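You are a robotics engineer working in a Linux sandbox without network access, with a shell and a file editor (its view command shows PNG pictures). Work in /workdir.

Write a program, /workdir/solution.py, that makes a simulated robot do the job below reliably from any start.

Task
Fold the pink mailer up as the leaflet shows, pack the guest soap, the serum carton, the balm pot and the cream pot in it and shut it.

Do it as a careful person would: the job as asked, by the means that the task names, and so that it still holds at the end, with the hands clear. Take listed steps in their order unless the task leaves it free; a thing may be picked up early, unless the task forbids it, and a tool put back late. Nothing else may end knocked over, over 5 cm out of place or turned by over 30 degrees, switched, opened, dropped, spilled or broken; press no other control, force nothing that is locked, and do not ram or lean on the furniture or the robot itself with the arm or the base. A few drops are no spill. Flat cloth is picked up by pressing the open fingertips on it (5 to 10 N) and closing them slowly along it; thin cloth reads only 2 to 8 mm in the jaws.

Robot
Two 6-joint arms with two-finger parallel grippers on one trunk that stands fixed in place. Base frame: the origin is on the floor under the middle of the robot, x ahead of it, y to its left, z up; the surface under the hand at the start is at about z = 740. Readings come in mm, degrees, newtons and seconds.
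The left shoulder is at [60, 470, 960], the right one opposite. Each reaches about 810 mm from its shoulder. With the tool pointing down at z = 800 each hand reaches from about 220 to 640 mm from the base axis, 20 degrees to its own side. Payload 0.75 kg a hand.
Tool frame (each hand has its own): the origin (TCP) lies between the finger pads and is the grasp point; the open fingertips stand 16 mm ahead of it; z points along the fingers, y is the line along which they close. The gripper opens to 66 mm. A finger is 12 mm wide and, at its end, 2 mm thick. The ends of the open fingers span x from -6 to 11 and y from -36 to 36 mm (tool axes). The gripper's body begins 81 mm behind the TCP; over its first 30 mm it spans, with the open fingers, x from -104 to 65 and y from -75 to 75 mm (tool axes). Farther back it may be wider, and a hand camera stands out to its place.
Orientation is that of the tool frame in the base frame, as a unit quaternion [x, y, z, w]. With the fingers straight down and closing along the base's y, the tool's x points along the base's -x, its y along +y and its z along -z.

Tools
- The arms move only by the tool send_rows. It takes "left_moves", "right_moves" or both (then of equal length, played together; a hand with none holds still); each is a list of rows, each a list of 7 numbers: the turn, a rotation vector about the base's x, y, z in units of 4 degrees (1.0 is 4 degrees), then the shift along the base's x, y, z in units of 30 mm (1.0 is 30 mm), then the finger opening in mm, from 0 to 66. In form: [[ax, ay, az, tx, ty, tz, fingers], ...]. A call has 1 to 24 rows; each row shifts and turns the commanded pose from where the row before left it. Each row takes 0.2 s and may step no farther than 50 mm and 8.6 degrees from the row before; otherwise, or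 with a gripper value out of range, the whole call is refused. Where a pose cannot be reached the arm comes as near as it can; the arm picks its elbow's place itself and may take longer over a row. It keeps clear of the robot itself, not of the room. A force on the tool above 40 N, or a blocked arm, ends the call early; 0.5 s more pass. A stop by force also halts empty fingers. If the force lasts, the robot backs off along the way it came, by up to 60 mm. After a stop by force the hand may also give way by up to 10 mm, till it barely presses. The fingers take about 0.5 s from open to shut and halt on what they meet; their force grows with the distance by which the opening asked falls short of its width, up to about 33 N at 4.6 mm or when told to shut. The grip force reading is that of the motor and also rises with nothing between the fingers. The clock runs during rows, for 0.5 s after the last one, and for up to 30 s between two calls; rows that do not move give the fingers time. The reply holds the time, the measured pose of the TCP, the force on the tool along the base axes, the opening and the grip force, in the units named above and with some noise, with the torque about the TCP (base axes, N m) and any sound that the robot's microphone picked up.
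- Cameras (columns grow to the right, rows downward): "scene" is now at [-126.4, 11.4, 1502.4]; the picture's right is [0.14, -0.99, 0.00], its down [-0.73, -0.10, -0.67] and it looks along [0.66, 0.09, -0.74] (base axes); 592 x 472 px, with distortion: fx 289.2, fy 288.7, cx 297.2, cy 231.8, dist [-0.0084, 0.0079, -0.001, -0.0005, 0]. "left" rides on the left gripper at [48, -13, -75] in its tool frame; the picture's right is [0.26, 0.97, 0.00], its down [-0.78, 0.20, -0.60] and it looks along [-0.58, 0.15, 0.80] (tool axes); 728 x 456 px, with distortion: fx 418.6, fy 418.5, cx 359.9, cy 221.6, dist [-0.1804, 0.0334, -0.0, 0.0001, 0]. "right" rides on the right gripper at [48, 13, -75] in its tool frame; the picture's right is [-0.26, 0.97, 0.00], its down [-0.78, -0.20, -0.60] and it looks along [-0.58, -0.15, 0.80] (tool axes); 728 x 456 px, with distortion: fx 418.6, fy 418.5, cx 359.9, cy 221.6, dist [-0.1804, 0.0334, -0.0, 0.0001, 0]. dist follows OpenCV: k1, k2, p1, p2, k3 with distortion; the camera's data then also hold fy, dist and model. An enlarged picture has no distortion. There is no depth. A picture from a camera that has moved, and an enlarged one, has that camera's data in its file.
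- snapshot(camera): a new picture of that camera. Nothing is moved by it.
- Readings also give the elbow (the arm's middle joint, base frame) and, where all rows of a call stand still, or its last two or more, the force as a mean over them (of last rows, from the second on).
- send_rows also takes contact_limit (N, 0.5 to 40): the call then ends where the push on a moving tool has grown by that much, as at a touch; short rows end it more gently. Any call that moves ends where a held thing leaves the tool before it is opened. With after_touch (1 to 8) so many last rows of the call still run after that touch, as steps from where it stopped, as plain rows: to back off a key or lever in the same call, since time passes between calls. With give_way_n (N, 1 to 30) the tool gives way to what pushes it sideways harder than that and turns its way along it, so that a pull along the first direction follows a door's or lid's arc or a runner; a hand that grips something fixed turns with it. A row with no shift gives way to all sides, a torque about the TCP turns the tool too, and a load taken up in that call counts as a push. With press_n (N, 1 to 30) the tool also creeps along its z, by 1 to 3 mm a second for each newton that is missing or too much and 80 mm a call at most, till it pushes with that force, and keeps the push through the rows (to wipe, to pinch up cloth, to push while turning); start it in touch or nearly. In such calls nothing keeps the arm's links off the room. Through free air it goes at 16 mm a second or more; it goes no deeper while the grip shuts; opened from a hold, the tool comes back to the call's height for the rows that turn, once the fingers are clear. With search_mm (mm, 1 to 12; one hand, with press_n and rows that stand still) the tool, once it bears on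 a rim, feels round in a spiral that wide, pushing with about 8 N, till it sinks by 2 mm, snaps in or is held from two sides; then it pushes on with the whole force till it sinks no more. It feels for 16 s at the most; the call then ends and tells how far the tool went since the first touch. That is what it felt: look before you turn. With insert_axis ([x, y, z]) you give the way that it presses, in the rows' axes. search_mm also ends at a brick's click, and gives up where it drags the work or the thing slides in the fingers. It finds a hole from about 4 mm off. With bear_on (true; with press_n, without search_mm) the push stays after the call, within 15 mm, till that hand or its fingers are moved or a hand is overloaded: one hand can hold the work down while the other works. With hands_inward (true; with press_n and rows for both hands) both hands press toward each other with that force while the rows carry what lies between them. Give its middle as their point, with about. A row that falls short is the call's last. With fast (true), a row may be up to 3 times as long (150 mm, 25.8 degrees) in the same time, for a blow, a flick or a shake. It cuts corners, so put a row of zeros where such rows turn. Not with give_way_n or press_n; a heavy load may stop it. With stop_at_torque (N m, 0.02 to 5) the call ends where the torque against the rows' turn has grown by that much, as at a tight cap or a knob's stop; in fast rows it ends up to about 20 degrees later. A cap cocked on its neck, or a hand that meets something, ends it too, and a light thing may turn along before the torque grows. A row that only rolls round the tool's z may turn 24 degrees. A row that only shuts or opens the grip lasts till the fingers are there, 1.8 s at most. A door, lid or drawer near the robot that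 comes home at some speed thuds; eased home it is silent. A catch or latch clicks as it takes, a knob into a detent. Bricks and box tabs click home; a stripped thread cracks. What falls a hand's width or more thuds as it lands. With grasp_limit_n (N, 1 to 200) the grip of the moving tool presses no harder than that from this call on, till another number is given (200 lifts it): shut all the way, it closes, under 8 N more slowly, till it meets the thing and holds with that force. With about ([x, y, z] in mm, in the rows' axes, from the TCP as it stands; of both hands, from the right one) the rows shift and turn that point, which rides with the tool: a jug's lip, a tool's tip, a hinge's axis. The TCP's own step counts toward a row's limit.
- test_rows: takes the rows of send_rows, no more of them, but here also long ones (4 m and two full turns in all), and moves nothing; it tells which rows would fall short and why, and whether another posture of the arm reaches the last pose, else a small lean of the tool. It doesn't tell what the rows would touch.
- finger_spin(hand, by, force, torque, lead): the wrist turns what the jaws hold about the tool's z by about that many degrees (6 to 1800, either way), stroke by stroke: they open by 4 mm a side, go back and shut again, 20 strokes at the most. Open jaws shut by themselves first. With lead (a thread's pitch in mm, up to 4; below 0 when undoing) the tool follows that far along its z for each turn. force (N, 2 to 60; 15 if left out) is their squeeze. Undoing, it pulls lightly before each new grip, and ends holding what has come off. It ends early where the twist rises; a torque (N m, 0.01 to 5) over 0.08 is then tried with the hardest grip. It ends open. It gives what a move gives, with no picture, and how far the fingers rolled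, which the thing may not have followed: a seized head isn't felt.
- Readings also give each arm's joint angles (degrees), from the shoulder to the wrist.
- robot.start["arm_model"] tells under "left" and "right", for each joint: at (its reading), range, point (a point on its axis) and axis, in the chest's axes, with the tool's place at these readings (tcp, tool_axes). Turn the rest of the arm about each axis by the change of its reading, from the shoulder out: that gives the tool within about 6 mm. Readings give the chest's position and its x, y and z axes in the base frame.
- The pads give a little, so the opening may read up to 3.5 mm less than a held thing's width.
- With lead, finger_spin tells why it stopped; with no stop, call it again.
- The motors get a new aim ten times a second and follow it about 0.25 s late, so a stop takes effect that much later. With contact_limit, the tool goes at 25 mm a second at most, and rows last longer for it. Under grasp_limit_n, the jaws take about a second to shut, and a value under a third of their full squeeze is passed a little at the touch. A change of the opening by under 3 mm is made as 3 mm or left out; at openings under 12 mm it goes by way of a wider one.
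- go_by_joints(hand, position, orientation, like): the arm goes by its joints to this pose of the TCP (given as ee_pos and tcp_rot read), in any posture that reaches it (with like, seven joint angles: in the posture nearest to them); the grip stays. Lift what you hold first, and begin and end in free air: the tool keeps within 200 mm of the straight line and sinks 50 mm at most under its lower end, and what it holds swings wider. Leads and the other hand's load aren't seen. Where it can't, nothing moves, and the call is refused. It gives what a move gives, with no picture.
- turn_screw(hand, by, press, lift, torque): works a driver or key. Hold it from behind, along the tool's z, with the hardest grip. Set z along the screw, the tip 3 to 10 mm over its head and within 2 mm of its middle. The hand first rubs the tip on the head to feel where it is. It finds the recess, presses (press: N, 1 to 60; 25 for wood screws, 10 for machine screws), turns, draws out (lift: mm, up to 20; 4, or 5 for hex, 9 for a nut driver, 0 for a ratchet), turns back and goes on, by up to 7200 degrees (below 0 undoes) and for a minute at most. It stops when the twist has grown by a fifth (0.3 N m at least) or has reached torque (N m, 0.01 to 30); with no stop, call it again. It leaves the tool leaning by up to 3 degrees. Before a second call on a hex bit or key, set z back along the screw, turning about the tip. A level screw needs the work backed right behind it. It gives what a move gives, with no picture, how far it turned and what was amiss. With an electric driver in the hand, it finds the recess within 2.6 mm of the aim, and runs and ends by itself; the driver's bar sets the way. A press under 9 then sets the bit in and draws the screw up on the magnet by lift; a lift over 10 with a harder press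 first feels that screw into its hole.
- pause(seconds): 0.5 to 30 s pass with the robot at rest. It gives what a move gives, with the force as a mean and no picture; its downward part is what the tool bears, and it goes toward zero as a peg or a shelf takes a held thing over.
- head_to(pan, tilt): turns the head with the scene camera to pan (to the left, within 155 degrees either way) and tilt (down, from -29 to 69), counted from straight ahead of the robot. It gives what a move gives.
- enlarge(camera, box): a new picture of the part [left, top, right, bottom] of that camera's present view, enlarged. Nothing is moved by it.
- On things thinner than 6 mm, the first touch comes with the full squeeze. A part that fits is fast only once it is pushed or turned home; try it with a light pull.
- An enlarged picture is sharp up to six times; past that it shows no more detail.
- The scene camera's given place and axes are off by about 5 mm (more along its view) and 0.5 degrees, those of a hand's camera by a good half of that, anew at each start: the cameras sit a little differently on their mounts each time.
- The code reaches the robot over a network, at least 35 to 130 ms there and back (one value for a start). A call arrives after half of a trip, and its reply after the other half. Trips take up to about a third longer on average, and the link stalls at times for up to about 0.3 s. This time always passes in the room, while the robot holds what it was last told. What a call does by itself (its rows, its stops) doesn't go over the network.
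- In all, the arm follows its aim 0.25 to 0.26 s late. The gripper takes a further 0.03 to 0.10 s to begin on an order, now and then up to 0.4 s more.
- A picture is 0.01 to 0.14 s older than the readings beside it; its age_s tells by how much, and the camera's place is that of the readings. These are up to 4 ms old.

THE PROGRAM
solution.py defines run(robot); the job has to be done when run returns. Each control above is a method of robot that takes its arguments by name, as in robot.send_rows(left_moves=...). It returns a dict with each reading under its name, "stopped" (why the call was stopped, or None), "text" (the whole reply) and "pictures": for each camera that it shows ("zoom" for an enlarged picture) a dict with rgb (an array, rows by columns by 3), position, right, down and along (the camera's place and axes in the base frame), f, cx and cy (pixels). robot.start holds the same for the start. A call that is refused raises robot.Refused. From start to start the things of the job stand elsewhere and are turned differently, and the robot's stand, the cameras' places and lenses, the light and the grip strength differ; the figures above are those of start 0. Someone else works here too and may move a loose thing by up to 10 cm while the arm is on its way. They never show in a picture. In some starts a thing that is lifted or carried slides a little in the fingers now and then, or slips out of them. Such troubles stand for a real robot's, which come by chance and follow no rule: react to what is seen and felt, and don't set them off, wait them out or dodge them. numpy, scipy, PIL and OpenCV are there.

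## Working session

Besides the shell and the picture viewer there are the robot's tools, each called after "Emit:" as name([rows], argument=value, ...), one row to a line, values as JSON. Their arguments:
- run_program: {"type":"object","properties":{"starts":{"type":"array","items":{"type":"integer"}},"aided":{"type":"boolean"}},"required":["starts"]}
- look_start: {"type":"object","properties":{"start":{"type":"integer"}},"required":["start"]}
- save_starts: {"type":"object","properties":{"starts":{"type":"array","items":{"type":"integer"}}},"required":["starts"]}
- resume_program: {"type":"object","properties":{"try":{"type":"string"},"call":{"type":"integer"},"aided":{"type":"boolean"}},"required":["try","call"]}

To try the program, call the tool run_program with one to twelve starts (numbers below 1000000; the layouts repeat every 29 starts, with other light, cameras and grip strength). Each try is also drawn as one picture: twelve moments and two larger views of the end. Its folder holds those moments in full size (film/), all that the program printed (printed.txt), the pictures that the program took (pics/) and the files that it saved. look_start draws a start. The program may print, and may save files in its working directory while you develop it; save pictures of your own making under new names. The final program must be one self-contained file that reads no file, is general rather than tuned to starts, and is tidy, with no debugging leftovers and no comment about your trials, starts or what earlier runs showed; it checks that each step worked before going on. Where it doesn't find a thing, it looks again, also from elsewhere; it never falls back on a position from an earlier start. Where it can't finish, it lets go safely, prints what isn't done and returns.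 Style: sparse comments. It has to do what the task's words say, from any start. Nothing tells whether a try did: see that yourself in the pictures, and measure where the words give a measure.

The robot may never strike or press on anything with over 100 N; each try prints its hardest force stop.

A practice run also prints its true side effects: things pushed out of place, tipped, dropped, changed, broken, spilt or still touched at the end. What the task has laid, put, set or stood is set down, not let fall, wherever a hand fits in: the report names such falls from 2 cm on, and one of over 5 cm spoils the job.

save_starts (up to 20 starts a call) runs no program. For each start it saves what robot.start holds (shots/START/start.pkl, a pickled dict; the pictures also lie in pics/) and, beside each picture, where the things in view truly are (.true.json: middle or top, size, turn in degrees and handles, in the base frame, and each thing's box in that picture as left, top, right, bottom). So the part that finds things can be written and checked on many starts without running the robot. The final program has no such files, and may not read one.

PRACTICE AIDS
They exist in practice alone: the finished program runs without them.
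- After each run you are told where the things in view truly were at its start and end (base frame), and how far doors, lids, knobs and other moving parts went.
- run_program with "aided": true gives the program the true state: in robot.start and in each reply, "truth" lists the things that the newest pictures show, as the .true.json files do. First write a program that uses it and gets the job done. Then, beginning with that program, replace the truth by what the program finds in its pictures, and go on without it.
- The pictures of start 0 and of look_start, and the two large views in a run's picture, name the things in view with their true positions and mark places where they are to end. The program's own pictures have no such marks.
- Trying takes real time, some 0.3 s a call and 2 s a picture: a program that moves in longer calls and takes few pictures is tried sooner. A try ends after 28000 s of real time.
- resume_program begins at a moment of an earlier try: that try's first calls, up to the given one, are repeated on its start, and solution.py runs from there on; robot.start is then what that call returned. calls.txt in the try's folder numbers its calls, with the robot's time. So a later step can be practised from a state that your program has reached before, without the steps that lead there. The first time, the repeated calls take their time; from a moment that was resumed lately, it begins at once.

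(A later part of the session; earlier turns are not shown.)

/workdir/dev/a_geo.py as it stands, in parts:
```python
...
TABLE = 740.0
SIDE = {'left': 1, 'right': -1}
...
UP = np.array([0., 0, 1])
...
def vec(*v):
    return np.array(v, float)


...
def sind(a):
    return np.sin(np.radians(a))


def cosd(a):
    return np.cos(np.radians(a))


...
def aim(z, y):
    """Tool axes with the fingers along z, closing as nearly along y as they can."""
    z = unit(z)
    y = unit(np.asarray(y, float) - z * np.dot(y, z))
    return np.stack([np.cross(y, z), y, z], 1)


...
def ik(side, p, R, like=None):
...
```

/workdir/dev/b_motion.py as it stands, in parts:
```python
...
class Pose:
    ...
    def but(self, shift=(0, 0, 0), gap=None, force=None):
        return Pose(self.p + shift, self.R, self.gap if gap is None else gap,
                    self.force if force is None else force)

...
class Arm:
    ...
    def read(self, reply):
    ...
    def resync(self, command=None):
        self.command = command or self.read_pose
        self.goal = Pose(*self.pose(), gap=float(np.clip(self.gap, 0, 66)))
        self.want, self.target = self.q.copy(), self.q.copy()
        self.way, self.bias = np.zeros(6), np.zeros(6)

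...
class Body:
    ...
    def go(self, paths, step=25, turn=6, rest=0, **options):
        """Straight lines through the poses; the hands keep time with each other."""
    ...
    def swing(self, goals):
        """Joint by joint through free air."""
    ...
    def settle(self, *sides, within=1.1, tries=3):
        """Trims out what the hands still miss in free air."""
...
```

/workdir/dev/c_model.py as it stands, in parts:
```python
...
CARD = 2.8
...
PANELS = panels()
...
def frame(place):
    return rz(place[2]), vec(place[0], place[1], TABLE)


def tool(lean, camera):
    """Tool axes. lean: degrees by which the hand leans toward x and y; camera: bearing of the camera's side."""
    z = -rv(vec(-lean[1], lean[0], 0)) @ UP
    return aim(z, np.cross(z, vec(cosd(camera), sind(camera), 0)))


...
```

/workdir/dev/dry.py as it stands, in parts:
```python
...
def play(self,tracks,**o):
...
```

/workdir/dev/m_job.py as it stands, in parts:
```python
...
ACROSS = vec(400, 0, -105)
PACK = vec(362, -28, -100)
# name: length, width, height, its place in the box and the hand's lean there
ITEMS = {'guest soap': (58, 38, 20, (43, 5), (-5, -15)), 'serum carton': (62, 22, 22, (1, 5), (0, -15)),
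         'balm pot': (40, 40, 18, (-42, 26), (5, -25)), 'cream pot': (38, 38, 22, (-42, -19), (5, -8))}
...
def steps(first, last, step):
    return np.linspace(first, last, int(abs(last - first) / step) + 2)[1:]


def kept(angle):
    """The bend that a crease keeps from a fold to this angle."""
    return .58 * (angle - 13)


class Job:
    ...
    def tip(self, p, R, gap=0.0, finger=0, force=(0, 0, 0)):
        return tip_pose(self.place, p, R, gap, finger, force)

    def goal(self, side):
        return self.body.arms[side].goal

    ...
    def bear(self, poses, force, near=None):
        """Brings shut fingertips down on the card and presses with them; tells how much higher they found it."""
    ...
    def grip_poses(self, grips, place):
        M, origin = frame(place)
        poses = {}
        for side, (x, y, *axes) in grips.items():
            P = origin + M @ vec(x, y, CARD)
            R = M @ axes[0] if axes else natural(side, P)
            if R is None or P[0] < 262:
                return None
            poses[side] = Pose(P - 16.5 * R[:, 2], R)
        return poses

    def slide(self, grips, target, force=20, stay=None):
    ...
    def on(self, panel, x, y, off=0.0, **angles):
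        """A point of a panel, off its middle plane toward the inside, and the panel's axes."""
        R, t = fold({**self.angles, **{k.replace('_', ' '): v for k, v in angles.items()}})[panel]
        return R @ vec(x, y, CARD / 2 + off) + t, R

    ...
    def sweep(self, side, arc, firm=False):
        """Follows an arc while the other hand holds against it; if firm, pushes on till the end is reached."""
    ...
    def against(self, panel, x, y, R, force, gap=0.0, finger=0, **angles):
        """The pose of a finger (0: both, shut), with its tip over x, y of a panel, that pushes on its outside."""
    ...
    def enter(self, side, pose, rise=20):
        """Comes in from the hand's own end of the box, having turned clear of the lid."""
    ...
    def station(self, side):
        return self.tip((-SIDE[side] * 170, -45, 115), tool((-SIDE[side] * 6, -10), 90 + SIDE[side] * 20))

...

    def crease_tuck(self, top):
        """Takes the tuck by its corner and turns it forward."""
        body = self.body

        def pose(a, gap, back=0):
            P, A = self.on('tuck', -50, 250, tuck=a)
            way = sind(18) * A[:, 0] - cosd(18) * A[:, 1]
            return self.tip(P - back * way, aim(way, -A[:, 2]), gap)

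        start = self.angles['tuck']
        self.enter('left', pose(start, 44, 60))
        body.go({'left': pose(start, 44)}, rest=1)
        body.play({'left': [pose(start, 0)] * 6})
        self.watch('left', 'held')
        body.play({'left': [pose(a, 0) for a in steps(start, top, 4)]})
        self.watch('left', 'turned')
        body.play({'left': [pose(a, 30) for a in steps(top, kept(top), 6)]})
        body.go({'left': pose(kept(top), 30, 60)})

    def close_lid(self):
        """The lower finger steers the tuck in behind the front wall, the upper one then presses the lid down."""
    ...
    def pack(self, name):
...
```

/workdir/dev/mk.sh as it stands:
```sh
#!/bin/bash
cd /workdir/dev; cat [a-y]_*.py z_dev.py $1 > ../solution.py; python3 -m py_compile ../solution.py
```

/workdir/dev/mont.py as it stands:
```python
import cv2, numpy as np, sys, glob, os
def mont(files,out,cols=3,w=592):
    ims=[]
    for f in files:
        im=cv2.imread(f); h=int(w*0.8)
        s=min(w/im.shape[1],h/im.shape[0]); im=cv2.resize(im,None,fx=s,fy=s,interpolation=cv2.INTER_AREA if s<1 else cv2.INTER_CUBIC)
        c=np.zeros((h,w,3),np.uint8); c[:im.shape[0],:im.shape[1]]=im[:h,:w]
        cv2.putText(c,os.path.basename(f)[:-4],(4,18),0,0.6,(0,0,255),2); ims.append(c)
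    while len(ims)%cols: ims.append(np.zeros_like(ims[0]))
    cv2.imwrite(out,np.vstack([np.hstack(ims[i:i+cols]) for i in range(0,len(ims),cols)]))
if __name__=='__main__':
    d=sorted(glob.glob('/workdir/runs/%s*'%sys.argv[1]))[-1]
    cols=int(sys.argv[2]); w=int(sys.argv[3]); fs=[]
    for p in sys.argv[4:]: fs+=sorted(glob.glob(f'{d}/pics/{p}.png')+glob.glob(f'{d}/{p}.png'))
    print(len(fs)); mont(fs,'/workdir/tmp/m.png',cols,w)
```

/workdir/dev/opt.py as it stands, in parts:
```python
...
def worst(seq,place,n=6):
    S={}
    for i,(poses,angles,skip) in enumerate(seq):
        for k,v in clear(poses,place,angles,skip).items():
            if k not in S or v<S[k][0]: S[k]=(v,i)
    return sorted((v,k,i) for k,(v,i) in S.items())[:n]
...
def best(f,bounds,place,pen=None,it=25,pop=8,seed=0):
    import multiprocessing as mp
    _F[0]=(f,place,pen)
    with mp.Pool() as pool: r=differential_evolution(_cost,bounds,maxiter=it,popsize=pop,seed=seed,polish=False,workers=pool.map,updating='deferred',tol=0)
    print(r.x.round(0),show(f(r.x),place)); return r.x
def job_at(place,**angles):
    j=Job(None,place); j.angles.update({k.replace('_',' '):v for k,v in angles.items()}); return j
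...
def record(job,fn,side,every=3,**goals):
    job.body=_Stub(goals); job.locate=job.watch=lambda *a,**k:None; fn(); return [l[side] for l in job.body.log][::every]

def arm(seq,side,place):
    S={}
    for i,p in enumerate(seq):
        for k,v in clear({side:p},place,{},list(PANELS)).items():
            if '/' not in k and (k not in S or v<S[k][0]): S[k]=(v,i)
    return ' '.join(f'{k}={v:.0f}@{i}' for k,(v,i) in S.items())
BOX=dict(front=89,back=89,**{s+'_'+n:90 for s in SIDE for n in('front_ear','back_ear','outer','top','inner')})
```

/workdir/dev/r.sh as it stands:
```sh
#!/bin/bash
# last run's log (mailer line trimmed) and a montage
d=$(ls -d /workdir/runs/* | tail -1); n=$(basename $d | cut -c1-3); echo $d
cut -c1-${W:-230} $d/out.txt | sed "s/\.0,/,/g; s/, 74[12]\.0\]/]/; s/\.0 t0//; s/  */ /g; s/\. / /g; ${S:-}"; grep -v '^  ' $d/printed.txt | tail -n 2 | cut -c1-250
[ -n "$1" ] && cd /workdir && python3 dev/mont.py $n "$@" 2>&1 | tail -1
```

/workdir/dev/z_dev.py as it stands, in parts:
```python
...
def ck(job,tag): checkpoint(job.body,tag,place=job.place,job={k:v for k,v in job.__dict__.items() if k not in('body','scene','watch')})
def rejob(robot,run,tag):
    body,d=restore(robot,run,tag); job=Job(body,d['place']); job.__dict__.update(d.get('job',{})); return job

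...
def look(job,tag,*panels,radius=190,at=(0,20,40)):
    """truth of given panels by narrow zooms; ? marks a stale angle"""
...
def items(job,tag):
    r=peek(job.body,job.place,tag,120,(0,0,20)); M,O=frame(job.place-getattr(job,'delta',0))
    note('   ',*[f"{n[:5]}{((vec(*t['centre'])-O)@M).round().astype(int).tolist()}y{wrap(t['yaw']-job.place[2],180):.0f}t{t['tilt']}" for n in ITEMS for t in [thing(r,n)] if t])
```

Emit:
resume_program(try="059_start24", call=360, aided=true)

```text
start 24: the program ran to its end; ended at 644 s after 47 calls; force stops 0; side effects: none; picture: runs/061_start24/film.png
truly, at the start (base frame, mm): pink mailer middle [257.0, -28.0, 741.0], turned -62.0 degrees; guest soap middle [352.0, 307.0, 758.0], turned 2.0 degrees; pink mailer inside top [261.0, -26.0, 743.0], turned -62.0 degrees; serum carton middle [441.0, 403.0, 759.0], turned -7.0 degrees; balm pot middle [445.0, 307.0, 757.0], turned 8.0 degrees; cream pot middle [351.0, 403.0, 759.0], turned -14.0 degrees; pink mailer back wall middle [333.0, 13.0, 741.0], turned to -0.0 degrees (shut 90.0, open 0.0); pink mailer left back ear middle [277.0, 113.0, 741.0], turned to 0.0 degrees (shut 90.0, open 0.0); pink mailer left outer wall middle [199.0, 80.0, 741.0], turned to -0.0 degrees (shut 90.0, open 0.0); pink mailer lid middle [406.0, 53.0, 741.0], turned to -0.0 degrees (shut 90.0, open 0.0); pink mailer front wall middle [183.0, -69.0, 741.0], turned to 0.0 degrees (shut 90.0, open 0.0); pink mailer left lid wing middle [358.0, 144.0, 741.0], turned to 0.0 degrees (shut 90.0, open 0.0); pink mailer right back ear middle [386.0, -89.0, 741.0], turned to 0.0 degrees (shut 90.0, open 0.0); pink mailer right outer wall middle [316.0, -136.0, 741.0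], turned to -0.0 degrees (shut 90.0, open 0.0); pink mailer right lid wing middle [456.0, -38.0, 741.0], turned to 0.0 degrees (shut 90.0, open 0.0); pink mailer right wall top middle [331.0, -164.0, 741.0], turned to 0.0 degrees (shut 90.0, open 0.0)
truly, at the end (base frame, mm): pink mailer middle [365.0, -28.0, 741.0], turned -108.0 degrees; guest soap middle [352.0, 307.0, 758.0], turned 2.0 degrees; pink mailer inside top [369.0, -29.0, 743.0], turned -108.0 degrees; serum carton middle [441.0, 403.0, 759.0], turned -7.0 degrees; balm pot middle [445.0, 307.0, 757.0], turned 8.0 degrees; cream pot middle [351.0, 403.0, 759.0], turned -14.0 degrees; pink mailer left lid wing middle [427.0, 36.0, 856.0], turned to 94.9 degrees (shut 90.0, open 0.0); pink mailer right wall top middle [337.0, -113.0, 800.0], turned to 89.8 degrees (shut 90.0, open 0.0); pink mailer right lid wing middle [377.0, -116.0, 856.0], turned to 95.4 degrees (shut 90.0, open 0.0); pink mailer right front ear middle [307.0, -103.0, 769.0], turned to 89.5 degrees (shut 90.0, open 0.0); pink mailer right outer wall middle [336.0, -116.0, 771.0], turned to 89.5 degrees (shut 90.0, open 0.0); pink mailer right inner wall middle [338.0, -110.0, 771.0], turned to 89.5 degrees (shut 90.0, open 0.0); pink mailer left wall top middle [394.0, 58.0, 799.0], turned to 91.0 degrees (shut 90.0, open 0.0); pink mailer left outer wall middle [395.0, 61.0, 771.0], turned to 89.5 degrees (shut 90.0, open 0.0); pink mailer left inner wall middle [392.0, 54.0, 771.0], turned to 88.3 degrees (shut 90.0, open 0.0); pink mailer lid middle [422.0, -46.0, 854.0], turned to -1.4 degrees (shut 90.0, open 0.0)
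truly, parts that move: pink mailer back wall turns from 90 (shut) to 0 (open) degrees: -0 at the start, -0 to 89.9 on the way, 89.1 at the end; pink mailer left back ear turns from 90 (shut) to 0 (open) degrees: 0 at the start, 0 to 89.5 on the way, 89.5 at the end; pink mailer left outer wall turns from 90 (shut) to 0 (open) degrees: -0 at the start, -0 to 89.5 on the way, 89.5 at the end; pink mailer lid turns from 90 (shut) to 0 (open) degrees: -0 at the start, -5 to 0.1 on the way, -1.4 at the end; pink mailer front wall turns from 90 (shut) to 0 (open) degrees: 0 at the start, 0 to 89.5 on the way, 89.5 at the end; pink mailer left lid wing turns from 90 (shut) to 0 (open) degrees: 0 at the start, 0 to 172 on the way, 94.9 at the end; pink mailer right back ear turns from 90 (shut) to 0 (open) degrees: 0 at the start, 0 to 89.5 on the way, 89.5 at the end; pink mailer right outer wall turns from 90 (shut) to 0 (open) degrees: -0 at the start, -0 to 89.5 on the way, 89.5 at the end
```

```bash
cd /workdir/dev; export S='s/[LR]outer=[0-9.]* //g; s/[LR]walltop=[0-9.]* //g; s/[LR]inner=[0-9.]* //g; s/[LR][a-z]*ear=[0-9.]* //g'; W=250 ./r.sh 3 400 'v/*'
```

```text
/workdir/runs/061_start24
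369 slid back=90 front=89 Rlidwing=1.2 | [366, -27] -107 l: miss[-6.9 3.4 -0.8] F[-1 3 21.] g0 r: miss[-2.5 0.2 0.7] F[-1 1 -1.] g0
 
374 round Rlidwing=158 back=89 lid=-4.8 front=89 tuckflap=1.0 | [365, -27] -108 l: miss[-6 3 -0.6] F[ 0 4 21.] g0 r: miss[1.5 9.5 2 ] F[ 3 -3 1.] g24
 right wing=158.1 lid=-4.8
377 flat Rlidwing=172 back=89 front=89 tuckflap=1.0 | [365, -27] -108 l: miss[-6.2 2.9 -0.6] F[-1 4 20.] g0 r: miss[-1.1 -1 0.5] F[ 4 -2 2.] g6
 right wing=172.0 lid=0.1
380 rw back=89 front=89 Rlidwing=95 lid=-1.5 | [365, -27] -108 l: miss[-6.4 2.8 -0.6] F[-1 0 17.] g0 r: miss[-0.4 1.5 -1 ] F[-2 2 -1.] g64
 right wing=95.4
388 held front=89 back=89 lid=-1.3 | [365, -28] -108 l: miss[-1.2 0.4 -1.1] F[ 0 2 -1.] g0 r: miss[0.2 0.1 0 ] F[-3 1 20.] g0
 right wing=95?
396 round Llidwing=152 front=90 back=89 lid=-5 tuckflap=1.0 | [365, -28] -108 l: miss[-3.6 5.7 1.8] F[-2 -1 -0.] g23 r: miss[0.4 0 0 ] F[ 0 3 23.] g0
 left wing=151.7 lid=-5.0
399 flat Llidwing=172 front=90 lid=-1.7 back=88 tuckflap=1.0 | [365, -28] -108 l: miss[-2.4 -1 0.8] F[-3 -5 2.] g6 r: miss[0.4 0 0 ] F[ 0 4 21.] g0
 left wing=172.0 lid=-1.7
402 lw front=90 back=89 Llidwing=95 | [365, -28] -108 l: miss[-2.3 -0.2 -0.4] F[ 1 4 -0.] g64 r: miss[ 0.3 -0.1 -0.1] F[-3 1 21.] g0
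 left wing=94.9
404 free Llidwing=95 Rlidwing=95 | [365, -28] -108 l: miss[-2.1 -0.6 -0.1] F[ 1 4 -2.] g64 r: miss[-0.8 1.8 -0.3] F[-2 1 -1.] g0
 left wing=94.9 right wing=95.4 lid=-1.4
== checkpoint wings call 407
9
```

```bash
cd /workdir/dev; cat > e25.py <<'E'
def run(robot):
    job=rejob(robot,'061','wings'); body=job.body; A=job.angles
    body.go({'left':job.tip((-230,-20,130),frame(job.place)[0].T@job.goal('left').R,66)})
    for n in ITEMS:
        job.pack(n); items(job,n[:5])
    body.play({'left':[job.goal('left')]},grasp_limit_n=200)
    look(job,'packed','left wing','right wing','lid'); ck(job,'packed')
E
./mk.sh e25.py; OMP_NUM_THREADS=1 python3 dry.py -w -f | sed 's/\[89[^]]*\]//g'
```

```text
Traceback (most recent call last):
  File "/workdir/dev/dry.py", line 61, in <module>
    try: G['run'](types.SimpleNamespace(start={'text':''}))
         ~~~~~~~~^^^^^^^^^^^^^^^^^^^^^^^^^^^^^^^^^^^^^^^^^^
  File "solution.py", line 1173, in run
    job.pack(n); items(job,n[:5])
    ~~~~~~~~^^^
  File "solution.py", line 1045, in pack
    note(name, 'gap', arm.gap, body.reply['left_grip_force'], arm.miss())
                               ~~~~~~~~~~^^^^^^^^^^^^^^^^^^^
KeyError: 'left_grip_force'
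```

```bash
cd /workdir/dev; sed -i "s/SimpleNamespace(start={'text':''})/SimpleNamespace(start={'text':'','left_grip_force':0})/" dry.py; OMP_NUM_THREADS=1 python3 dry.py -w -f | sed 's/\[89[^]]*\]//g'
```

```text
guest | lslack=13#2 hands=5#rail-rail
serum | lslack=17#2 l.rail/right wing=9#[,1,,7,19]
balm  | lslack=21#2 l.rail/left wing=4#[-43,,29,,19]
cream | lslack=20#2 l.finger/front=7#[-43,-18,,,8]
packed | 
end | 
```

```bash
cd /workdir/dev; sed -i "s/    body.go({'left':job.tip((-230,-20,130),frame(job.place)\[0\].T@job.goal('left').R,66)})/    body.go({'left':job.tip((-230,-20,130),frame(job.place)[0].T@job.goal('left').R,66),'right':job.goal('right').but((40,-90,20))})/" e25.py; ./mk.sh e25.py; OMP_NUM_THREADS=1 python3 dry.py -w -f | sed 's/\[89[^]]*\]//g'
```

```text
guest | lslack=13#2
serum | lslack=17#2 l.rail/right wing=9#[,1,,7,19]
balm  | lslack=21#2 l.rail/left wing=4#[-43,,29,,19]
cream | lslack=20#2 l.finger/front=7#[-43,-18,,,8]
packed | 
end | 
```

Emit:
resume_program(try="061_start24", call=407, aided=true)

```text
start 24: the program ran to its end; ended at 777 s after 67 calls; force stops 0; side effects: none; picture: runs/062_start24/film.png
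truly, at the start (base frame, mm): pink mailer middle [257.0, -28.0, 741.0], turned -62.0 degrees; guest soap middle [352.0, 307.0, 758.0], turned 2.0 degrees; pink mailer inside top [261.0, -26.0, 743.0], turned -62.0 degrees; serum carton middle [441.0, 403.0, 759.0], turned -7.0 degrees; balm pot middle [445.0, 307.0, 757.0], turned 8.0 degrees; cream pot middle [351.0, 403.0, 759.0], turned -14.0 degrees; pink mailer back wall middle [333.0, 13.0, 741.0], turned to -0.0 degrees (shut 90.0, open 0.0); pink mailer left back ear middle [277.0, 113.0, 741.0], turned to 0.0 degrees (shut 90.0, open 0.0); pink mailer left outer wall middle [199.0, 80.0, 741.0], turned to -0.0 degrees (shut 90.0, open 0.0); pink mailer lid middle [406.0, 53.0, 741.0], turned to -0.0 degrees (shut 90.0, open 0.0); pink mailer front wall middle [183.0, -69.0, 741.0], turned to 0.0 degrees (shut 90.0, open 0.0); pink mailer left lid wing middle [358.0, 144.0, 741.0], turned to 0.0 degrees (shut 90.0, open 0.0); pink mailer right back ear middle [386.0, -89.0, 741.0], turned to 0.0 degrees (shut 90.0, open 0.0); pink mailer right outer wall middle [316.0, -136.0, 741.0], turned to -0.0 degrees (shut 90.0, open 0.0); pink mailer right lid wing middle [456.0, -38.0, 741.0], turned to 0.0 degrees (shut 90.0, open 0.0); pink mailer right wall top middle [331.0, -164.0, 741.0], turned to 0.0 degrees (shut 90.0, open 0.0)
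truly, at the end (base frame, mm): pink mailer middle [372.0, -29.0, 741.0], turned -111.0 degrees; guest soap middle [366.0, -74.0, 753.0], turned 158.0 degrees; pink mailer inside top [375.0, -30.0, 743.0], turned -111.0 degrees; serum carton middle [383.0, -35.0, 754.0], turned 159.0 degrees; balm pot middle [405.0, 5.0, 752.0], turned -51.0 degrees; cream pot middle [364.0, 18.0, 754.0], turned -109.0 degrees; pink mailer left wall top middle [404.0, 55.0, 799.0], turned to 91.0 degrees (shut 90.0, open 0.0); pink mailer left lid wing middle [436.0, 32.0, 856.0], turned to 93.8 degrees (shut 90.0, open 0.0); pink mailer left outer wall middle [406.0, 58.0, 771.0], turned to 89.5 degrees (shut 90.0, open 0.0); pink mailer left inner wall middle [403.0, 52.0, 771.0], turned to 88.3 degrees (shut 90.0, open 0.0); pink mailer right lid wing middle [378.0, -117.0, 856.0], turned to 95.1 degrees (shut 90.0, open 0.0); pink mailer front wall middle [319.0, -8.0, 770.0], turned to 89.5 degrees (shut 90.0, open 0.0); pink mailer right wall top middle [339.0, -113.0, 800.0], turned to 89.7 degrees (shut 90.0, open 0.0); pink mailer lid middle [427.0, -50.0, 854.0], turned to -1.2 degrees (shut 90.0, open 0.0); pink mailer right outer wall middle [338.0, -116.0, 771.0], turned to 89.5 degrees (shut 90.0, open 0.0); pink mailer right back ear middle [369.0, -125.0, 769.0], turned to 89.5 degrees (shut 90.0, open 0.0)
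truly, parts that move: pink mailer back wall turns from 90 (shut) to 0 (open) degrees: -0 at the start, -0 to 89.9 on the way, 89.3 at the end; pink mailer left back ear turns from 90 (shut) to 0 (open) degrees: 0 at the start, 0 to 89.5 on the way, 89.5 at the end; pink mailer left outer wall turns from 90 (shut) to 0 (open) degrees: -0 at the start, -0 to 89.5 on the way, 89.5 at the end; pink mailer lid turns from 90 (shut) to 0 (open) degrees: -0 at the start, -5 to 0.1 on the way, -1.2 at the end; pink mailer front wall turns from 90 (shut) to 0 (open) degrees: 0 at the start, 0 to 89.5 on the way, 89.5 at the end; pink mailer left lid wing turns from 90 (shut) to 0 (open) degrees: 0 at the start, 0 to 172 on the way, 93.8 at the end; pink mailer right back ear turns from 90 (shut) to 0 (open) degrees: 0 at the start, 0 to 89.5 on the way, 89.5 at the end; pink mailer right outer wall turns from 90 (shut) to 0 (open) degrees: -0 at the start, -0 to 89.5 on the way, 89.5 at the end
```

```bash
cd /workdir/dev; export S='s/[LR]outer=[0-9.]* //g; s/[LR]walltop=[0-9.]* //g; s/[LR]inner=[0-9.]* //g; s/[LR][a-z]*ear=[0-9.]* //g'; W=250 ./r.sh 3 400 'v/*'
```

```text
/workdir/runs/062_start24
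guest soap gap 37.5 8.5 [-1.04 1.9 -1 ]
guest soap gap 37.5 8.7 [0.93 0 1.37]
426 guest Llidwing=95 Rlidwing=95 front=90 lid=-1.4 tuckflap=1.0 | [366, -28] -108 l: miss[1.3 3.7 0.1] F[ 1 1 -0.] g44 r: miss[-0 1.4 -1.2] F[-3 1 -1.] g0
 guest[45, 12, 13]y-90t0 serum[-432, -65, 19]y-79t0 balm [-343, -31, 17]y-64t0 cream[-404, -151, 19]y-86t0
serum carton gap 21.2 8.5 [-0.18 1.33 0.56]
serum carton gap 21.2 9.1 [-0.68 -1.68 2.27]
444 serum Llidwing=95 Rlidwing=95 front=90 lid=-1.4 | [367, -28] -108 l: miss[ 1.1 -0.6 1.8] F[ 2 1 -0.] g27 r: miss[ 0.1 1.4 -1.2] F[-2 -0 0.] g0
 guest[45, 12, 13]y89t0 serum[1, 13, 14]y89t0 balm [-343, -31, 17]y-64t0 cream[-404, -151, 19]y-86t0
balm pot gap 38.8 8.8 [ 0.29 -0.04 -0.02]
balm pot gap 38.8 8.3 [-1.06 0.37 2.26]
458 balm Llidwing=94 Rlidwing=95 front=90 lid=-1.2 | [372, -29] -111 l: miss[1.3 1.4 0 ] F[ 2 2 -0.] g45 r: miss[ 0.2 1.5 -1.3] F[-2 1 0.] g0
 guest[44, 15, 13]y86t0 serum[1, 19, 14]y87t0 balm [-44, 27, 12]y57t0 cream[-404, -151, 19]y-86t0
cream pot gap 36.2 7.0 [-1.81 1.26 -1.32]
cream pot gap 36.2 6.8 [-0.55 -1.35 0.96]
472 cream Llidwing=94 Rlidwing=95 front=90 lid=-1.2 | [372, -29] -111 l: miss[0.6 0 0.5] F[ 2 3 -0.] g42 r: miss[ 0.2 1.5 -1.3] F[-2 1 -0.] g0
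 guest[44, 15, 13]y86t0 serum[1, 19, 14]y87t0 balm [-44, 27, 12]y57t0 cream[-43, -16, 14]y-1t0
474 packed Llidwing=94 Rlidwing=95 front=90 lid=-1.2 | [372, -29] -111 l: miss[ 0.4 -0.4 0.5] F[ 1 3 -1.] g42 r: miss[ 0.2 1.5 -1.3] F[-3 1 -2.] g0
 left wing=93.8 right wing=95.1 lid=-1.2
== checkpoint packed call 474
5
```

View /workdir/tmp/m.png

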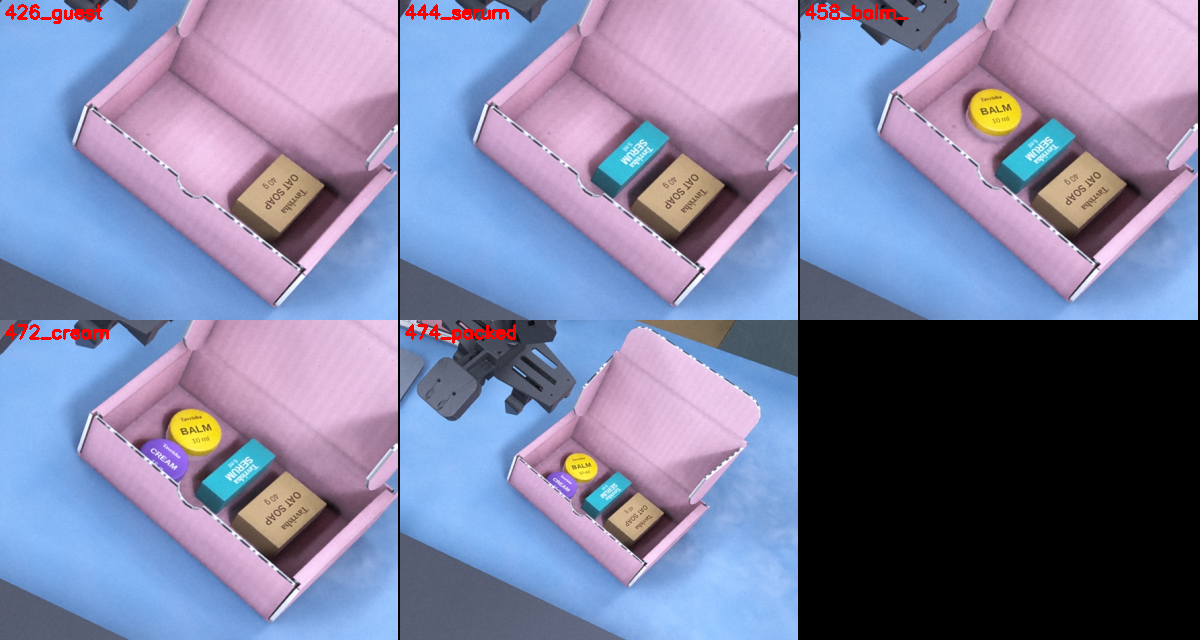

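```bash
cd /workdir/dev; cat > e26.py <<'E'
DRY={'creased':{'tuck':40}}
def run(robot):
    job=rejob(robot,'062','packed'); body=job.body; A=job.angles
    job.watch=lambda s,t:look(job,t,'tuck','lid',radius=130,at=(0,20,110))
    top=job.tip((90,3,61),tool((42,-7),-45))
    body.swing({'right':top.but(frame(job.place)[0]@vec(45,0,45))}); job.bear({'right':top},21,1)
    body.go({'right':job.goal('right').but(force=job.goal('right').force+frame(job.place)[0]@vec(-2,0,0))}); look(job,'held')
    job.crease_tuck(80); look(job,'creased','tuck','lid')
    ck(job,'tuck')
E
./mk.sh e26.py; OMP_NUM_THREADS=1 python3 dry.py -w -f | sed 's/\[89[^]]*\]//g'
```

```text
held | rq5=13
FAILED the left arm cannot reach [ 485.   88. 1024.] | lW=-1 lslack=17#3
['run:1176', 'crease_tuck:977', 'enter:851', 'go:281', 'play:12', 'row:193']
end | 
```

```bash
cd /workdir/dev; cat > t10.py <<'E'
from opt import *
W=dict(left_wing=95,right_wing=95)
for place in (vec(372,-29,-111),vec(362,-28,-100),vec(350,-20,-100),vec(350,0,-90),vec(360,20,-100)):
    j=job_at(place,**BOX,**W)
    def pose(a,gap,back=0,t=18):
        P, A = j.on('tuck', -50, 250, tuck=a)
        way = sind(t) * A[:, 0] - cosd(t) * A[:, 1]
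        return j.tip(P - back * way, aim(way, -A[:, 2]), gap)
    for t in (18,35,50):
        print(place,t,arm([pose(0,44,45,t)]+[pose(a,0,0,t) for a in range(0,81,10)]+[pose(40,30,45,t)],'left',place))
E
python3 t10.py
```

```text
[ 372.  -29. -111.] 18 lW=-12@0 lplate=56@9 ltable=115@9 lslack=23@9 lq5=14@6
[ 372.  -29. -111.] 35 lW=12@0 lslack=5@9 lq5=17@6 lplate=62@9 ltable=112@9
[ 372.  -29. -111.] 50 lW=30@1 lslack=-2@6 lq5=42@6 lplate=78@9 ltable=108@9
[ 362.  -28. -100.] 18 lW=12@0 lslack=26@1 lq5=27@6 lplate=51@9 ltable=115@9
[ 362.  -28. -100.] 35 lW=44@0 lslack=0@6 lq5=6@6 lplate=52@9 ltable=112@9
[ 362.  -28. -100.] 50 lW=65@1 lslack=9@6 lq5=30@5 lplate=59@9 ltable=108@9
[ 350.  -20. -100.] 18 lW=21@0 lslack=30@1 lq5=28@6 lplate=50@9 ltable=115@9
[ 350.  -20. -100.] 35 lW=54@0 lslack=-4@6 lq5=7@6 lplate=51@9 ltable=112@9
[ 350.  -20. -100.] 50 lW=75@1 lslack=9@9 lq5=30@5 lplate=57@9 ltable=108@9
[350.   0. -90.] 18 lW=46@0 lslack=40@1 lq5=38@5 lplate=47@9 ltable=115@9
[350.   0. -90.] 35 lW=83@1 lslack=29@9 lq5=7@5 lplate=47@9 ltable=112@9
[350.   0. -90.] 50 lW=108@1 lslack=-4@8 lq5=21@5 lplate=47@9 ltable=108@9
[ 360.   20. -100.] 18 lW=34@0 lslack=36@1 lq5=23@6 lplate=51@9 ltable=115@9
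[ 360.   20. -100.] 35 lW=64@0 lslack=-3@7 lq5=11@6 lplate=52@9 ltable=112@9
[ 360.   20. -100.] 50 lW=84@1 lslack=9@5 lq5=35@5 lplate=59@9 ltable=108@9
```

```bash
cd /workdir/dev; python3 - <<'E'
s=open('m_job.py').read()
s=s.replace('''        for side, (x, y, *axes) in grips.items():
            P = origin + M @ vec(x, y, CARD)
''','''        for side, (x, y, *axes) in grips.items():
            P = origin + M @ vec(x, y, axes[1] if len(axes) > 1 else CARD)
''')
s=s.replace('''        self.enter('left', pose(start, 44, 60))
        body.go({'left': pose(start, 44)}, rest=1)
''','''        body.go({'left': self.goal('left').but(frame(self.place)[0] @ vec(0, 0, 110))})
        body.swing({'left': pose(start, 44, 45)})
        body.go({'left': pose(start, 44)}, rest=1)
''').replace("pose(kept(top), 30, 60)})","pose(kept(top), 30, 45)})")
s=s.replace("PACK = vec(362, -28, -100)","PACK = vec(355, -18, -97)")
open('m_job.py','w').write(s)
E
cat > e26.py <<'E'
DRY={'creased':{'tuck':40}}
def run(robot):
    job=rejob(robot,'062','packed'); body=job.body; A=job.angles
    job.watch=lambda s,t:look(job,t,'tuck','lid',radius=130,at=(0,20,110))
    body.go({s:job.goal(s).but(gap=0) for s in SIDE})
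    job.slide({'left':(-89,-15,tool((-22,-14),135),61),'right':(90,3,tool((42,-7),-45),61)},PACK,stay='right'); look(job,'held')
    job.crease_tuck(80); look(job,'creased','tuck','lid')
    ck(job,'tuck')
E
./mk.sh e26.py; OMP_NUM_THREADS=1 python3 dry.py -w -f | sed 's/\[89[^]]*\]//g'
```

```text
held | lq5=19 rq5=11 l.finger/left front ear=10#[-89,-15,,61] l.finger/left outer=2#[-89,-15,,61] l.finger/left top=2#[-89,-15,,61] l.finger/left inner=2#[-89,-15,,61]
held | l.finger/tuck=0#[-50,,62,195]
turned | lq5=23 l.finger/tuck=1#[-50,,58,195]
creased | lq5=23 l.finger/tuck=3#[-50,,46,190]
end | 
```

Emit:
resume_program(try="062_start24", call=474, aided=true)

```text
start 24: the program ran to its end; ended at 808 s after 20 calls; force stops 0; side effects: none; picture: runs/063_start24/film.png
truly, at the start (base frame, mm): pink mailer middle [257.0, -28.0, 741.0], turned -62.0 degrees; guest soap middle [352.0, 307.0, 758.0], turned 2.0 degrees; pink mailer inside top [261.0, -26.0, 743.0], turned -62.0 degrees; serum carton middle [441.0, 403.0, 759.0], turned -7.0 degrees; balm pot middle [445.0, 307.0, 757.0], turned 8.0 degrees; cream pot middle [351.0, 403.0, 759.0], turned -14.0 degrees; pink mailer back wall middle [333.0, 13.0, 741.0], turned to -0.0 degrees (shut 90.0, open 0.0); pink mailer left back ear middle [277.0, 113.0, 741.0], turned to 0.0 degrees (shut 90.0, open 0.0); pink mailer left outer wall middle [199.0, 80.0, 741.0], turned to -0.0 degrees (shut 90.0, open 0.0); pink mailer lid middle [406.0, 53.0, 741.0], turned to -0.0 degrees (shut 90.0, open 0.0); pink mailer front wall middle [183.0, -69.0, 741.0], turned to 0.0 degrees (shut 90.0, open 0.0); pink mailer left lid wing middle [358.0, 144.0, 741.0], turned to 0.0 degrees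 (shut 90.0, open 0.0); pink mailer right back ear middle [386.0, -89.0, 741.0], turned to 0.0 degrees (shut 90.0, open 0.0); pink mailer right outer wall middle [316.0, -136.0, 741.0], turned to -0.0 degrees (shut 90.0, open 0.0); pink mailer right lid wing middle [456.0, -38.0, 741.0], turned to 0.0 degrees (shut 90.0, open 0.0); pink mailer right wall top middle [331.0, -164.0, 741.0], turned to 0.0 degrees (shut 90.0, open 0.0)
truly, at the end (base frame, mm): pink mailer middle [383.0, -23.0, 741.0], turned -97.0 degrees; guest soap middle [384.0, -68.0, 753.0], turned 173.0 degrees; pink mailer inside top [387.0, -24.0, 743.0], turned -97.0 degrees; serum carton middle [391.0, -26.0, 754.0], turned 173.0 degrees; balm pot middle [401.0, 19.0, 752.0], turned -36.0 degrees; cream pot middle [357.0, 21.0, 754.0], turned -94.0 degrees; pink mailer right front ear middle [341.0, -109.0, 769.0], turned to 89.5 degrees (shut 90.0, open 0.0); pink mailer right wall top middle [372.0, -113.0, 800.0], turned to 89.7 degrees (shut 90.0, open 0.0); pink mailer right outer wall middle [372.0, -116.0, 771.0], turned to 89.5 degrees (shut 90.0, open 0.0); pink mailer right inner wall middle [373.0, -109.0, 771.0], turned to 89.6 degrees (shut 90.0, open 0.0); pink mailer tuck flap middle [420.0, -27.0, 931.0], turned to 28.6 degrees (shut 90.0, open 0.0); pink mailer right lid wing middle [405.0, -106.0, 854.0], turned to 95.1 degrees (shut 90.0, open 0.0); pink mailer front wall middle [326.0, -17.0, 770.0], turned to 89.5 degrees (shut 90.0, open 0.0); pink mailer left lid wing middle [423.0, 53.0, 854.0], turned to 93.8 degrees (shut 90.0, open 0.0); pink mailer lid middle [435.0, -29.0, 854.0], turned to 1.1 degrees (shut 90.0, open 0.0); pink mailer back wall middle [438.0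, -30.0, 771.0], turned to 91.3 degrees (shut 90.0, open 0.0)
truly, parts that move: pink mailer back wall turns from 90 (shut) to 0 (open) degrees: -0 at the start, -0 to 91.3 on the way, 91.3 at the end; pink mailer left back ear turns from 90 (shut) to 0 (open) degrees: 0 at the start, 0 to 0 on the way, 0 at the end; pink mailer left outer wall turns from 90 (shut) to 0 (open) degrees: -0 at the start, -0 to 90.3 on the way, 89.5 at the end; pink mailer lid turns from 90 (shut) to 0 (open) degrees: -0 at the start, -2.1 to 11.1 on the way, 1.1 at the end; pink mailer front wall turns from 90 (shut) to 0 (open) degrees: 0 at the start, 0 to 89.5 on the way, 89.5 at the end; pink mailer left lid wing turns from 90 (shut) to 0 (open) degrees: 0 at the start, 0 to 94.9 on the way, 93.8 at the end; pink mailer right back ear turns from 90 (shut) to 0 (open) degrees: 0 at the start, 0 to 0 on the way, 0 at the end; pink mailer right outer wall turns from 90 (shut) to 0 (open) degrees: -0 at the start, -0 to 90.4 on the way, 89.5 at the end
```

```bash
cd /workdir/dev; export S='s/[LR]outer=[0-9.]* //g; s/[LR]walltop=[0-9.]* //g; s/[LR]inner=[0-9.]* //g; s/[LR][a-z]*ear=[0-9.]* //g'; W=250 ./r.sh 2 500 'v/*'
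```

```text
/workdir/runs/063_start24
484 held Llidwing=94 Rlidwing=95 front=90 | [348, -22] -98 l: miss[-2 1.7 1.5] F[ 0 -0 -1.] g0 r: miss[ 12.8 -10.3 -21.8] F[-0 0 1.] g0
 
489 held tuckflap=1.2 Rlidwing=95 Llidwing=94 lid=-2.1 front=90 back=89 | [348, -22] -98 l: miss[ 0.8 -0.5 -0.8] F[-1 -1 1.] g2 r: miss[ 12.9 -10.2 -21.9] F[-1 0 1.] g0
 tuck=1.2 lid=-2.1
491 turned tuckflap=62 Llidwing=94 Rlidwing=95 lid=11 front=90 | [385, -25, 743.0] -98.0 t1 l: miss[ 1.1 -0.7 0.2] F[ 1 -1 1.] g2 r: miss[ 13 -10.2 -21.9] F[-0 1 1.] g0
 tuck=61.9 lid=11.1
494 creased tuckflap=29 Rlidwing=95 front=90 Llidwing=94 lid=1.1 back=91 | [383, -23] -97 l: miss[ 1.1 1 -0.2] F[ 2 2 -2.] g30 r: miss[ 13 -10.2 -21.9] F[-0 1 1.] g0
 tuck=28.6 lid=1.1
== checkpoint tuck call 494
4
```

View /workdir/tmp/m.png

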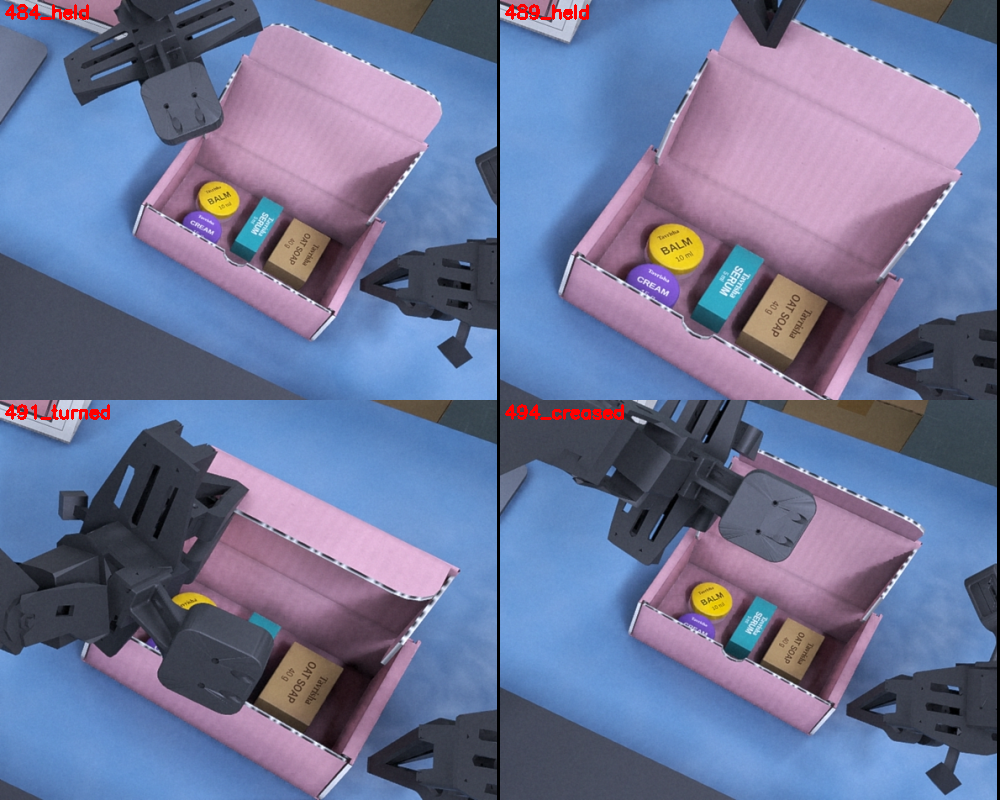

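```bash
cd /workdir/dev; cat > t11.py <<'E'
from opt import *
W=dict(left_wing=95,right_wing=95)
place=PACK
j=job_at(place,**BOX,**W); s1=record(j,lambda:j.crease_tuck(80),'left',1,left=j.station('left'))
def f(x):
    h=j.against('back',x[0],100,tool((x[1],x[2]),x[3]),0)
    return [({'left':p,'right':h},{**j.angles,'lid':-4},['l:'+n for n in PANELS]+['back']) for p in (s1[-45],s1[-30])]
for x0 in (0,20): best(lambda x:f([x0,*x]),[(10,60),(12,40),(-180,180)],place,it=14,pop=8)
E
python3 t11.py
```

```text
Traceback (most recent call last):
  File "/workdir/dev/t11.py", line 8, in <module>
    for x0 in (0,20): best(lambda x:f([x0,*x]),[(10,60),(12,40),(-180,180)],place,it=14,pop=8)
                      ~~~~^^^^^^^^^^^^^^^^^^^^^^^^^^^^^^^^^^^^^^^^^^^^^^^^^^^^^^^^^^^^^^^^^^^^
  File "/workdir/dev/opt.py", line 65, in best
    print(r.x.round(0),show(f(r.x),place)); return r.x
                            ~^^^^^
  File "/workdir/dev/t11.py", line 8, in <lambda>
    for x0 in (0,20): best(lambda x:f([x0,*x]),[(10,60),(12,40),(-180,180)],place,it=14,pop=8)
                                    ~^^^^^^^^^
  File "/workdir/dev/t11.py", line 7, in f
    return [({'left':p,'right':h},{**j.angles,'lid':-4},['l:'+n for n in PANELS]+['back']) for p in (s1[-45],s1[-30])]
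                                                                                                     ~~^^^^^
IndexError: list index out of range
```

```bash
cd /workdir/dev; sed -i 's/for p in (s1\[-45\],s1\[-30\])/for p in (s1[-38],s1[-25])/; s/^def f(x):/print(len(s1))\ndef f(x):/' t11.py; python3 t11.py
```

```text
44
[ 51.  39. 123.] r.f-/lid=9@0 rslack=9@0 r.rail/tuck=15@0 rtable=15@0 r.d405/right wing=19@0 r.d405/right outer=22@0 r.d405/right top=23@0
[ 45.  39. 100.] r.f-/lid=9@0 rslack=11@0 r.f+/right wing=21@0 r.rail/tuck=23@0 rtable=23@0 r.f+/right outer=24@0 r.f+/right back ear=24@0
```

```bash
cd /workdir/dev; python3 - <<'E'
s=open('m_job.py').read()
s=s.replace('''    def crease_tuck(self, top):''','''    def back_up(self):
        """Sets the right hand's fingertips behind the back wall, so that the box cannot slide away."""
        M = frame(self.place)[0]
        stop = self.against('back', 15, 94, tool((45, 36), 100), 0)
        self.body.go({'right': self.goal('right').but(M @ vec(max(0, 215 - ((self.goal('right').p - stop.p) @ M)[0]), 0, 40))})
        self.body.swing({'right': stop.but(M @ vec(170, 12, 40))})
        self.body.go({'right': [stop.but(M @ vec(40, 12, 5)), stop.but(M @ vec(0, 8, 0))]}, rest=1)
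        self.body.settle('right', within=1.5)
        self.body.go({'right': stop}, step=3)

    def crease_tuck(self, top):''')
s=s.replace('''        body.play({'left': [pose(a, 0) for a in steps(start, top, 4)]})
''','''        load = frame(self.place)[0] @ vec(0, 2.5, -3)
        self.sweep('left', [pose(a, 0).but(force=min(1, (a - start) / 13) * load) for a in steps(start, top, 4)])
''')
s=s.replace('''        body.play({'left': [pose(a, 30) for a in steps(top, kept(top), 6)]})''','''        self.sweep('left', [pose(a, 0) for a in steps(top, kept(top), 6)])
        body.play({'left': [pose(kept(top), 30)] * 2})''')
open('m_job.py','w').write(s)
E
cat > e27.py <<'E'
DRY={'creased':{'tuck':40}}
def run(robot):
    job=rejob(robot,'063','tuck'); body=job.body; A=job.angles
    job.watch=lambda s,t:look(job,t,'tuck','lid',radius=130,at=(0,0,80))
    body.arms['right'].resync(body.arms['right'].command); 
    job.back_up(); look(job,'backed')
    M=frame(job.place)[0]; body.go({'right':job.goal('right').but(M@vec(0,-25,0))},step=5); job.place[:2]+=(M@vec(0,-25,0))[:2]; look(job,'pushed')
    body.go({'left':job.goal('left').but((0,0,-110))}) if 0 else None
    job.crease_tuck(85); look(job,'creased','tuck','lid')
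    ck(job,'tuck')
    job.close_lid(); look(job,'end','tuck','lid')
E
python3 - <<'E'
s=open('/workdir/dev/m_job.py').read()
s=s.replace('''        body.go({'left': self.goal('left').but(frame(self.place)[0] @ vec(0, 0, 110))})
''','''        body.go({'left': self.goal('left').but(max(0, TABLE + 230 - self.goal('left').p[2]) * UP)})
''')
open('/workdir/dev/m_job.py','w').write(s)
E
./mk.sh e27.py; OMP_NUM_THREADS=1 python3 dry.py -w -f | sed 's/\[89[^]]*\]//g'
```

```text
FAILED the right arm cannot reach [459. -55. 788.] | rslack=3#6 rq5=24 rtable=24
['run:1187', 'back_up:973', 'go:281', 'play:12', 'row:193']
end | 
```

```bash
cd /workdir/dev; cat > t12.py <<'E'
from opt import *
W=dict(left_wing=95,right_wing=95)
for place in (PACK,vec(383,-23,-97)):
  j=job_at(place,**BOX,**W); M=frame(place)[0]
  for lean in ((45,36),(45,25),(35,30),(55,25)):
    for cam in (100,70,40,0,-40,-80):
        h=j.against('back',15,94,tool(lean,cam),0); q=ik('right',h.p,h.R); q2=ik('right',h.but(M@vec(170,12,40)).p,h.R)
        w=worst([({'right':h},{**j.angles,'lid':-3},['back'])],place,3)
        if w[0][0]>3: print(place[0],lean,cam,None if q is None else q.round(),None if q2 is None else q2[5].round(),[(k,round(v)) for v,k,i in w])
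E
python3 t12.py
```

```text
355.0 (45, 36) 100 [ 31.  58.  68.  63.  72. 165.] 149.0 [('r.f-/lid', 10), ('rslack', 10), ('r.d405/right wing', 17)]
355.0 (45, 36) -80 [ 31.  58.  68.  63.  72. -15.] -31.0 [('r.cube/lid', 5), ('r.cube/right wing', 6), ('rslack', 12)]
355.0 (45, 25) 100 [ 33.  51.  79.  63.  59. 164.] 149.0 [('r.f-/lid', 5), ('r.rail/tuck', 8), ('r.motor/right wing', 10)]
355.0 (55, 25) 100 [ 31.  52.  84.  77.  60. 149.] 137.0 [('r.f-/lid', 5), ('r.f+/right wing', 10), ('r.rail/tuck', 11)]
355.0 (55, 25) 70 [ 31.  52.  83.  77.  60. 168.] 156.0 [('r.f+/lid', 7), ('rslack', 7), ('r.f+/right wing', 8)]
355.0 (55, 25) -80 [ 31.  52.  84.  77.  60. -31.] -43.0 [('r.cube/right wing', 4), ('r.f+/lid', 5), ('r.rail/tuck', 11)]
383.0 (45, 36) 100 [ 29.  62.  59.  60.  76. 168.] 152.0 [('rslack', 7), ('r.f-/lid', 10), ('r.d405/right wing', 17)]
383.0 (45, 36) -80 [ 29.  62.  59.  60.  76. -12.] -28.0 [('r.cube/lid', 5), ('r.cube/right wing', 6), ('rslack', 8)]
383.0 (45, 25) 100 [ 31.  54.  72.  61.  63. 167.] 152.0 [('r.f-/lid', 5), ('rslack', 8), ('r.rail/tuck', 8)]
383.0 (55, 25) 100 [ 29.  55.  77.  73.  63. 153.] 141.0 [('r.f-/lid', 5), ('r.f+/right wing', 10), ('r.rail/tuck', 11)]
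383.0 (55, 25) 70 [ 29.  55.  76.  73.  63. 172.] 159.0 [('rslack', 3), ('r.f+/lid', 7), ('r.f+/right wing', 8)]
383.0 (55, 25) -80 [ 29.  55.  77.  73.  63. -27.] -39.0 [('r.cube/right wing', 4), ('r.f+/lid', 5), ('r.rail/tuck', 11)]
```

```bash
cd /workdir/dev; sed -i "s/tool((45, 36), 100)/tool((50, 35), 114)/" m_job.py; ./mk.sh e27.py; OMP_NUM_THREADS=1 python3 dry.py -w -f | sed 's/\[89[^]]*\]//g'
```

```text
backed | rslack=7#2 rq5=24 rtable=15 r.finger/back=2#[15,62,39] r.finger/lid=5#[15,62,39]
pushed | rslack=9#2 rtable=15 r.finger/back=1#[15,42,39] r.finger/lid=1#[15,37,39] r.rail/lid=2#[15,37,39] r.finger/right back ear=1#[15,37,39] r.finger/right outer=2#[15,37,39] r.finger/right top=7#[15,37,39] r.finger/right inner=4#[15,37,39] r.finger/right wing=2#[15,37,39] r.rail/right wing=8#[15,37,39]
held | l.finger/tuck=0#[-50,,37,191]
turned | lq5=24 l.finger/tuck=1#[-50,,34,189] rslack=12#2 rtable=15 r.finger/back=2#[15,62,39] r.finger/lid=5#[15,62,39]
creased | lq5=24 l.finger/tuck=1#[-50,,32,187] rslack=12#2 rtable=15 r.finger/back=2#[15,62,39] r.finger/lid=5#[15,62,39]
steered | l.finger/tuck=1#[,,0,,40,216] rslack=12#2 rtable=15 r.finger/back=2#[15,62,39] r.finger/lid=5#[15,62,39]
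half | l.finger/tuck=2#[,,0,,17,167] rslack=12#2 rtable=15 r.finger/back=2#[15,62,39] r.finger/lid=5#[15,62,39]
in | lplate=24 l.finger/front=7#[,,0,-31,,78] rslack=12#2 rtable=15 r.finger/back=2#[15,62,39] r.finger/lid=5#[15,62,39]
over | lplate=17 l.finger/front=5#[,,0,-37,,73] rslack=12#2 rtable=15 r.finger/back=2#[15,62,39] r.finger/lid=5#[15,62,39]
down | 
end | 
end | 
```

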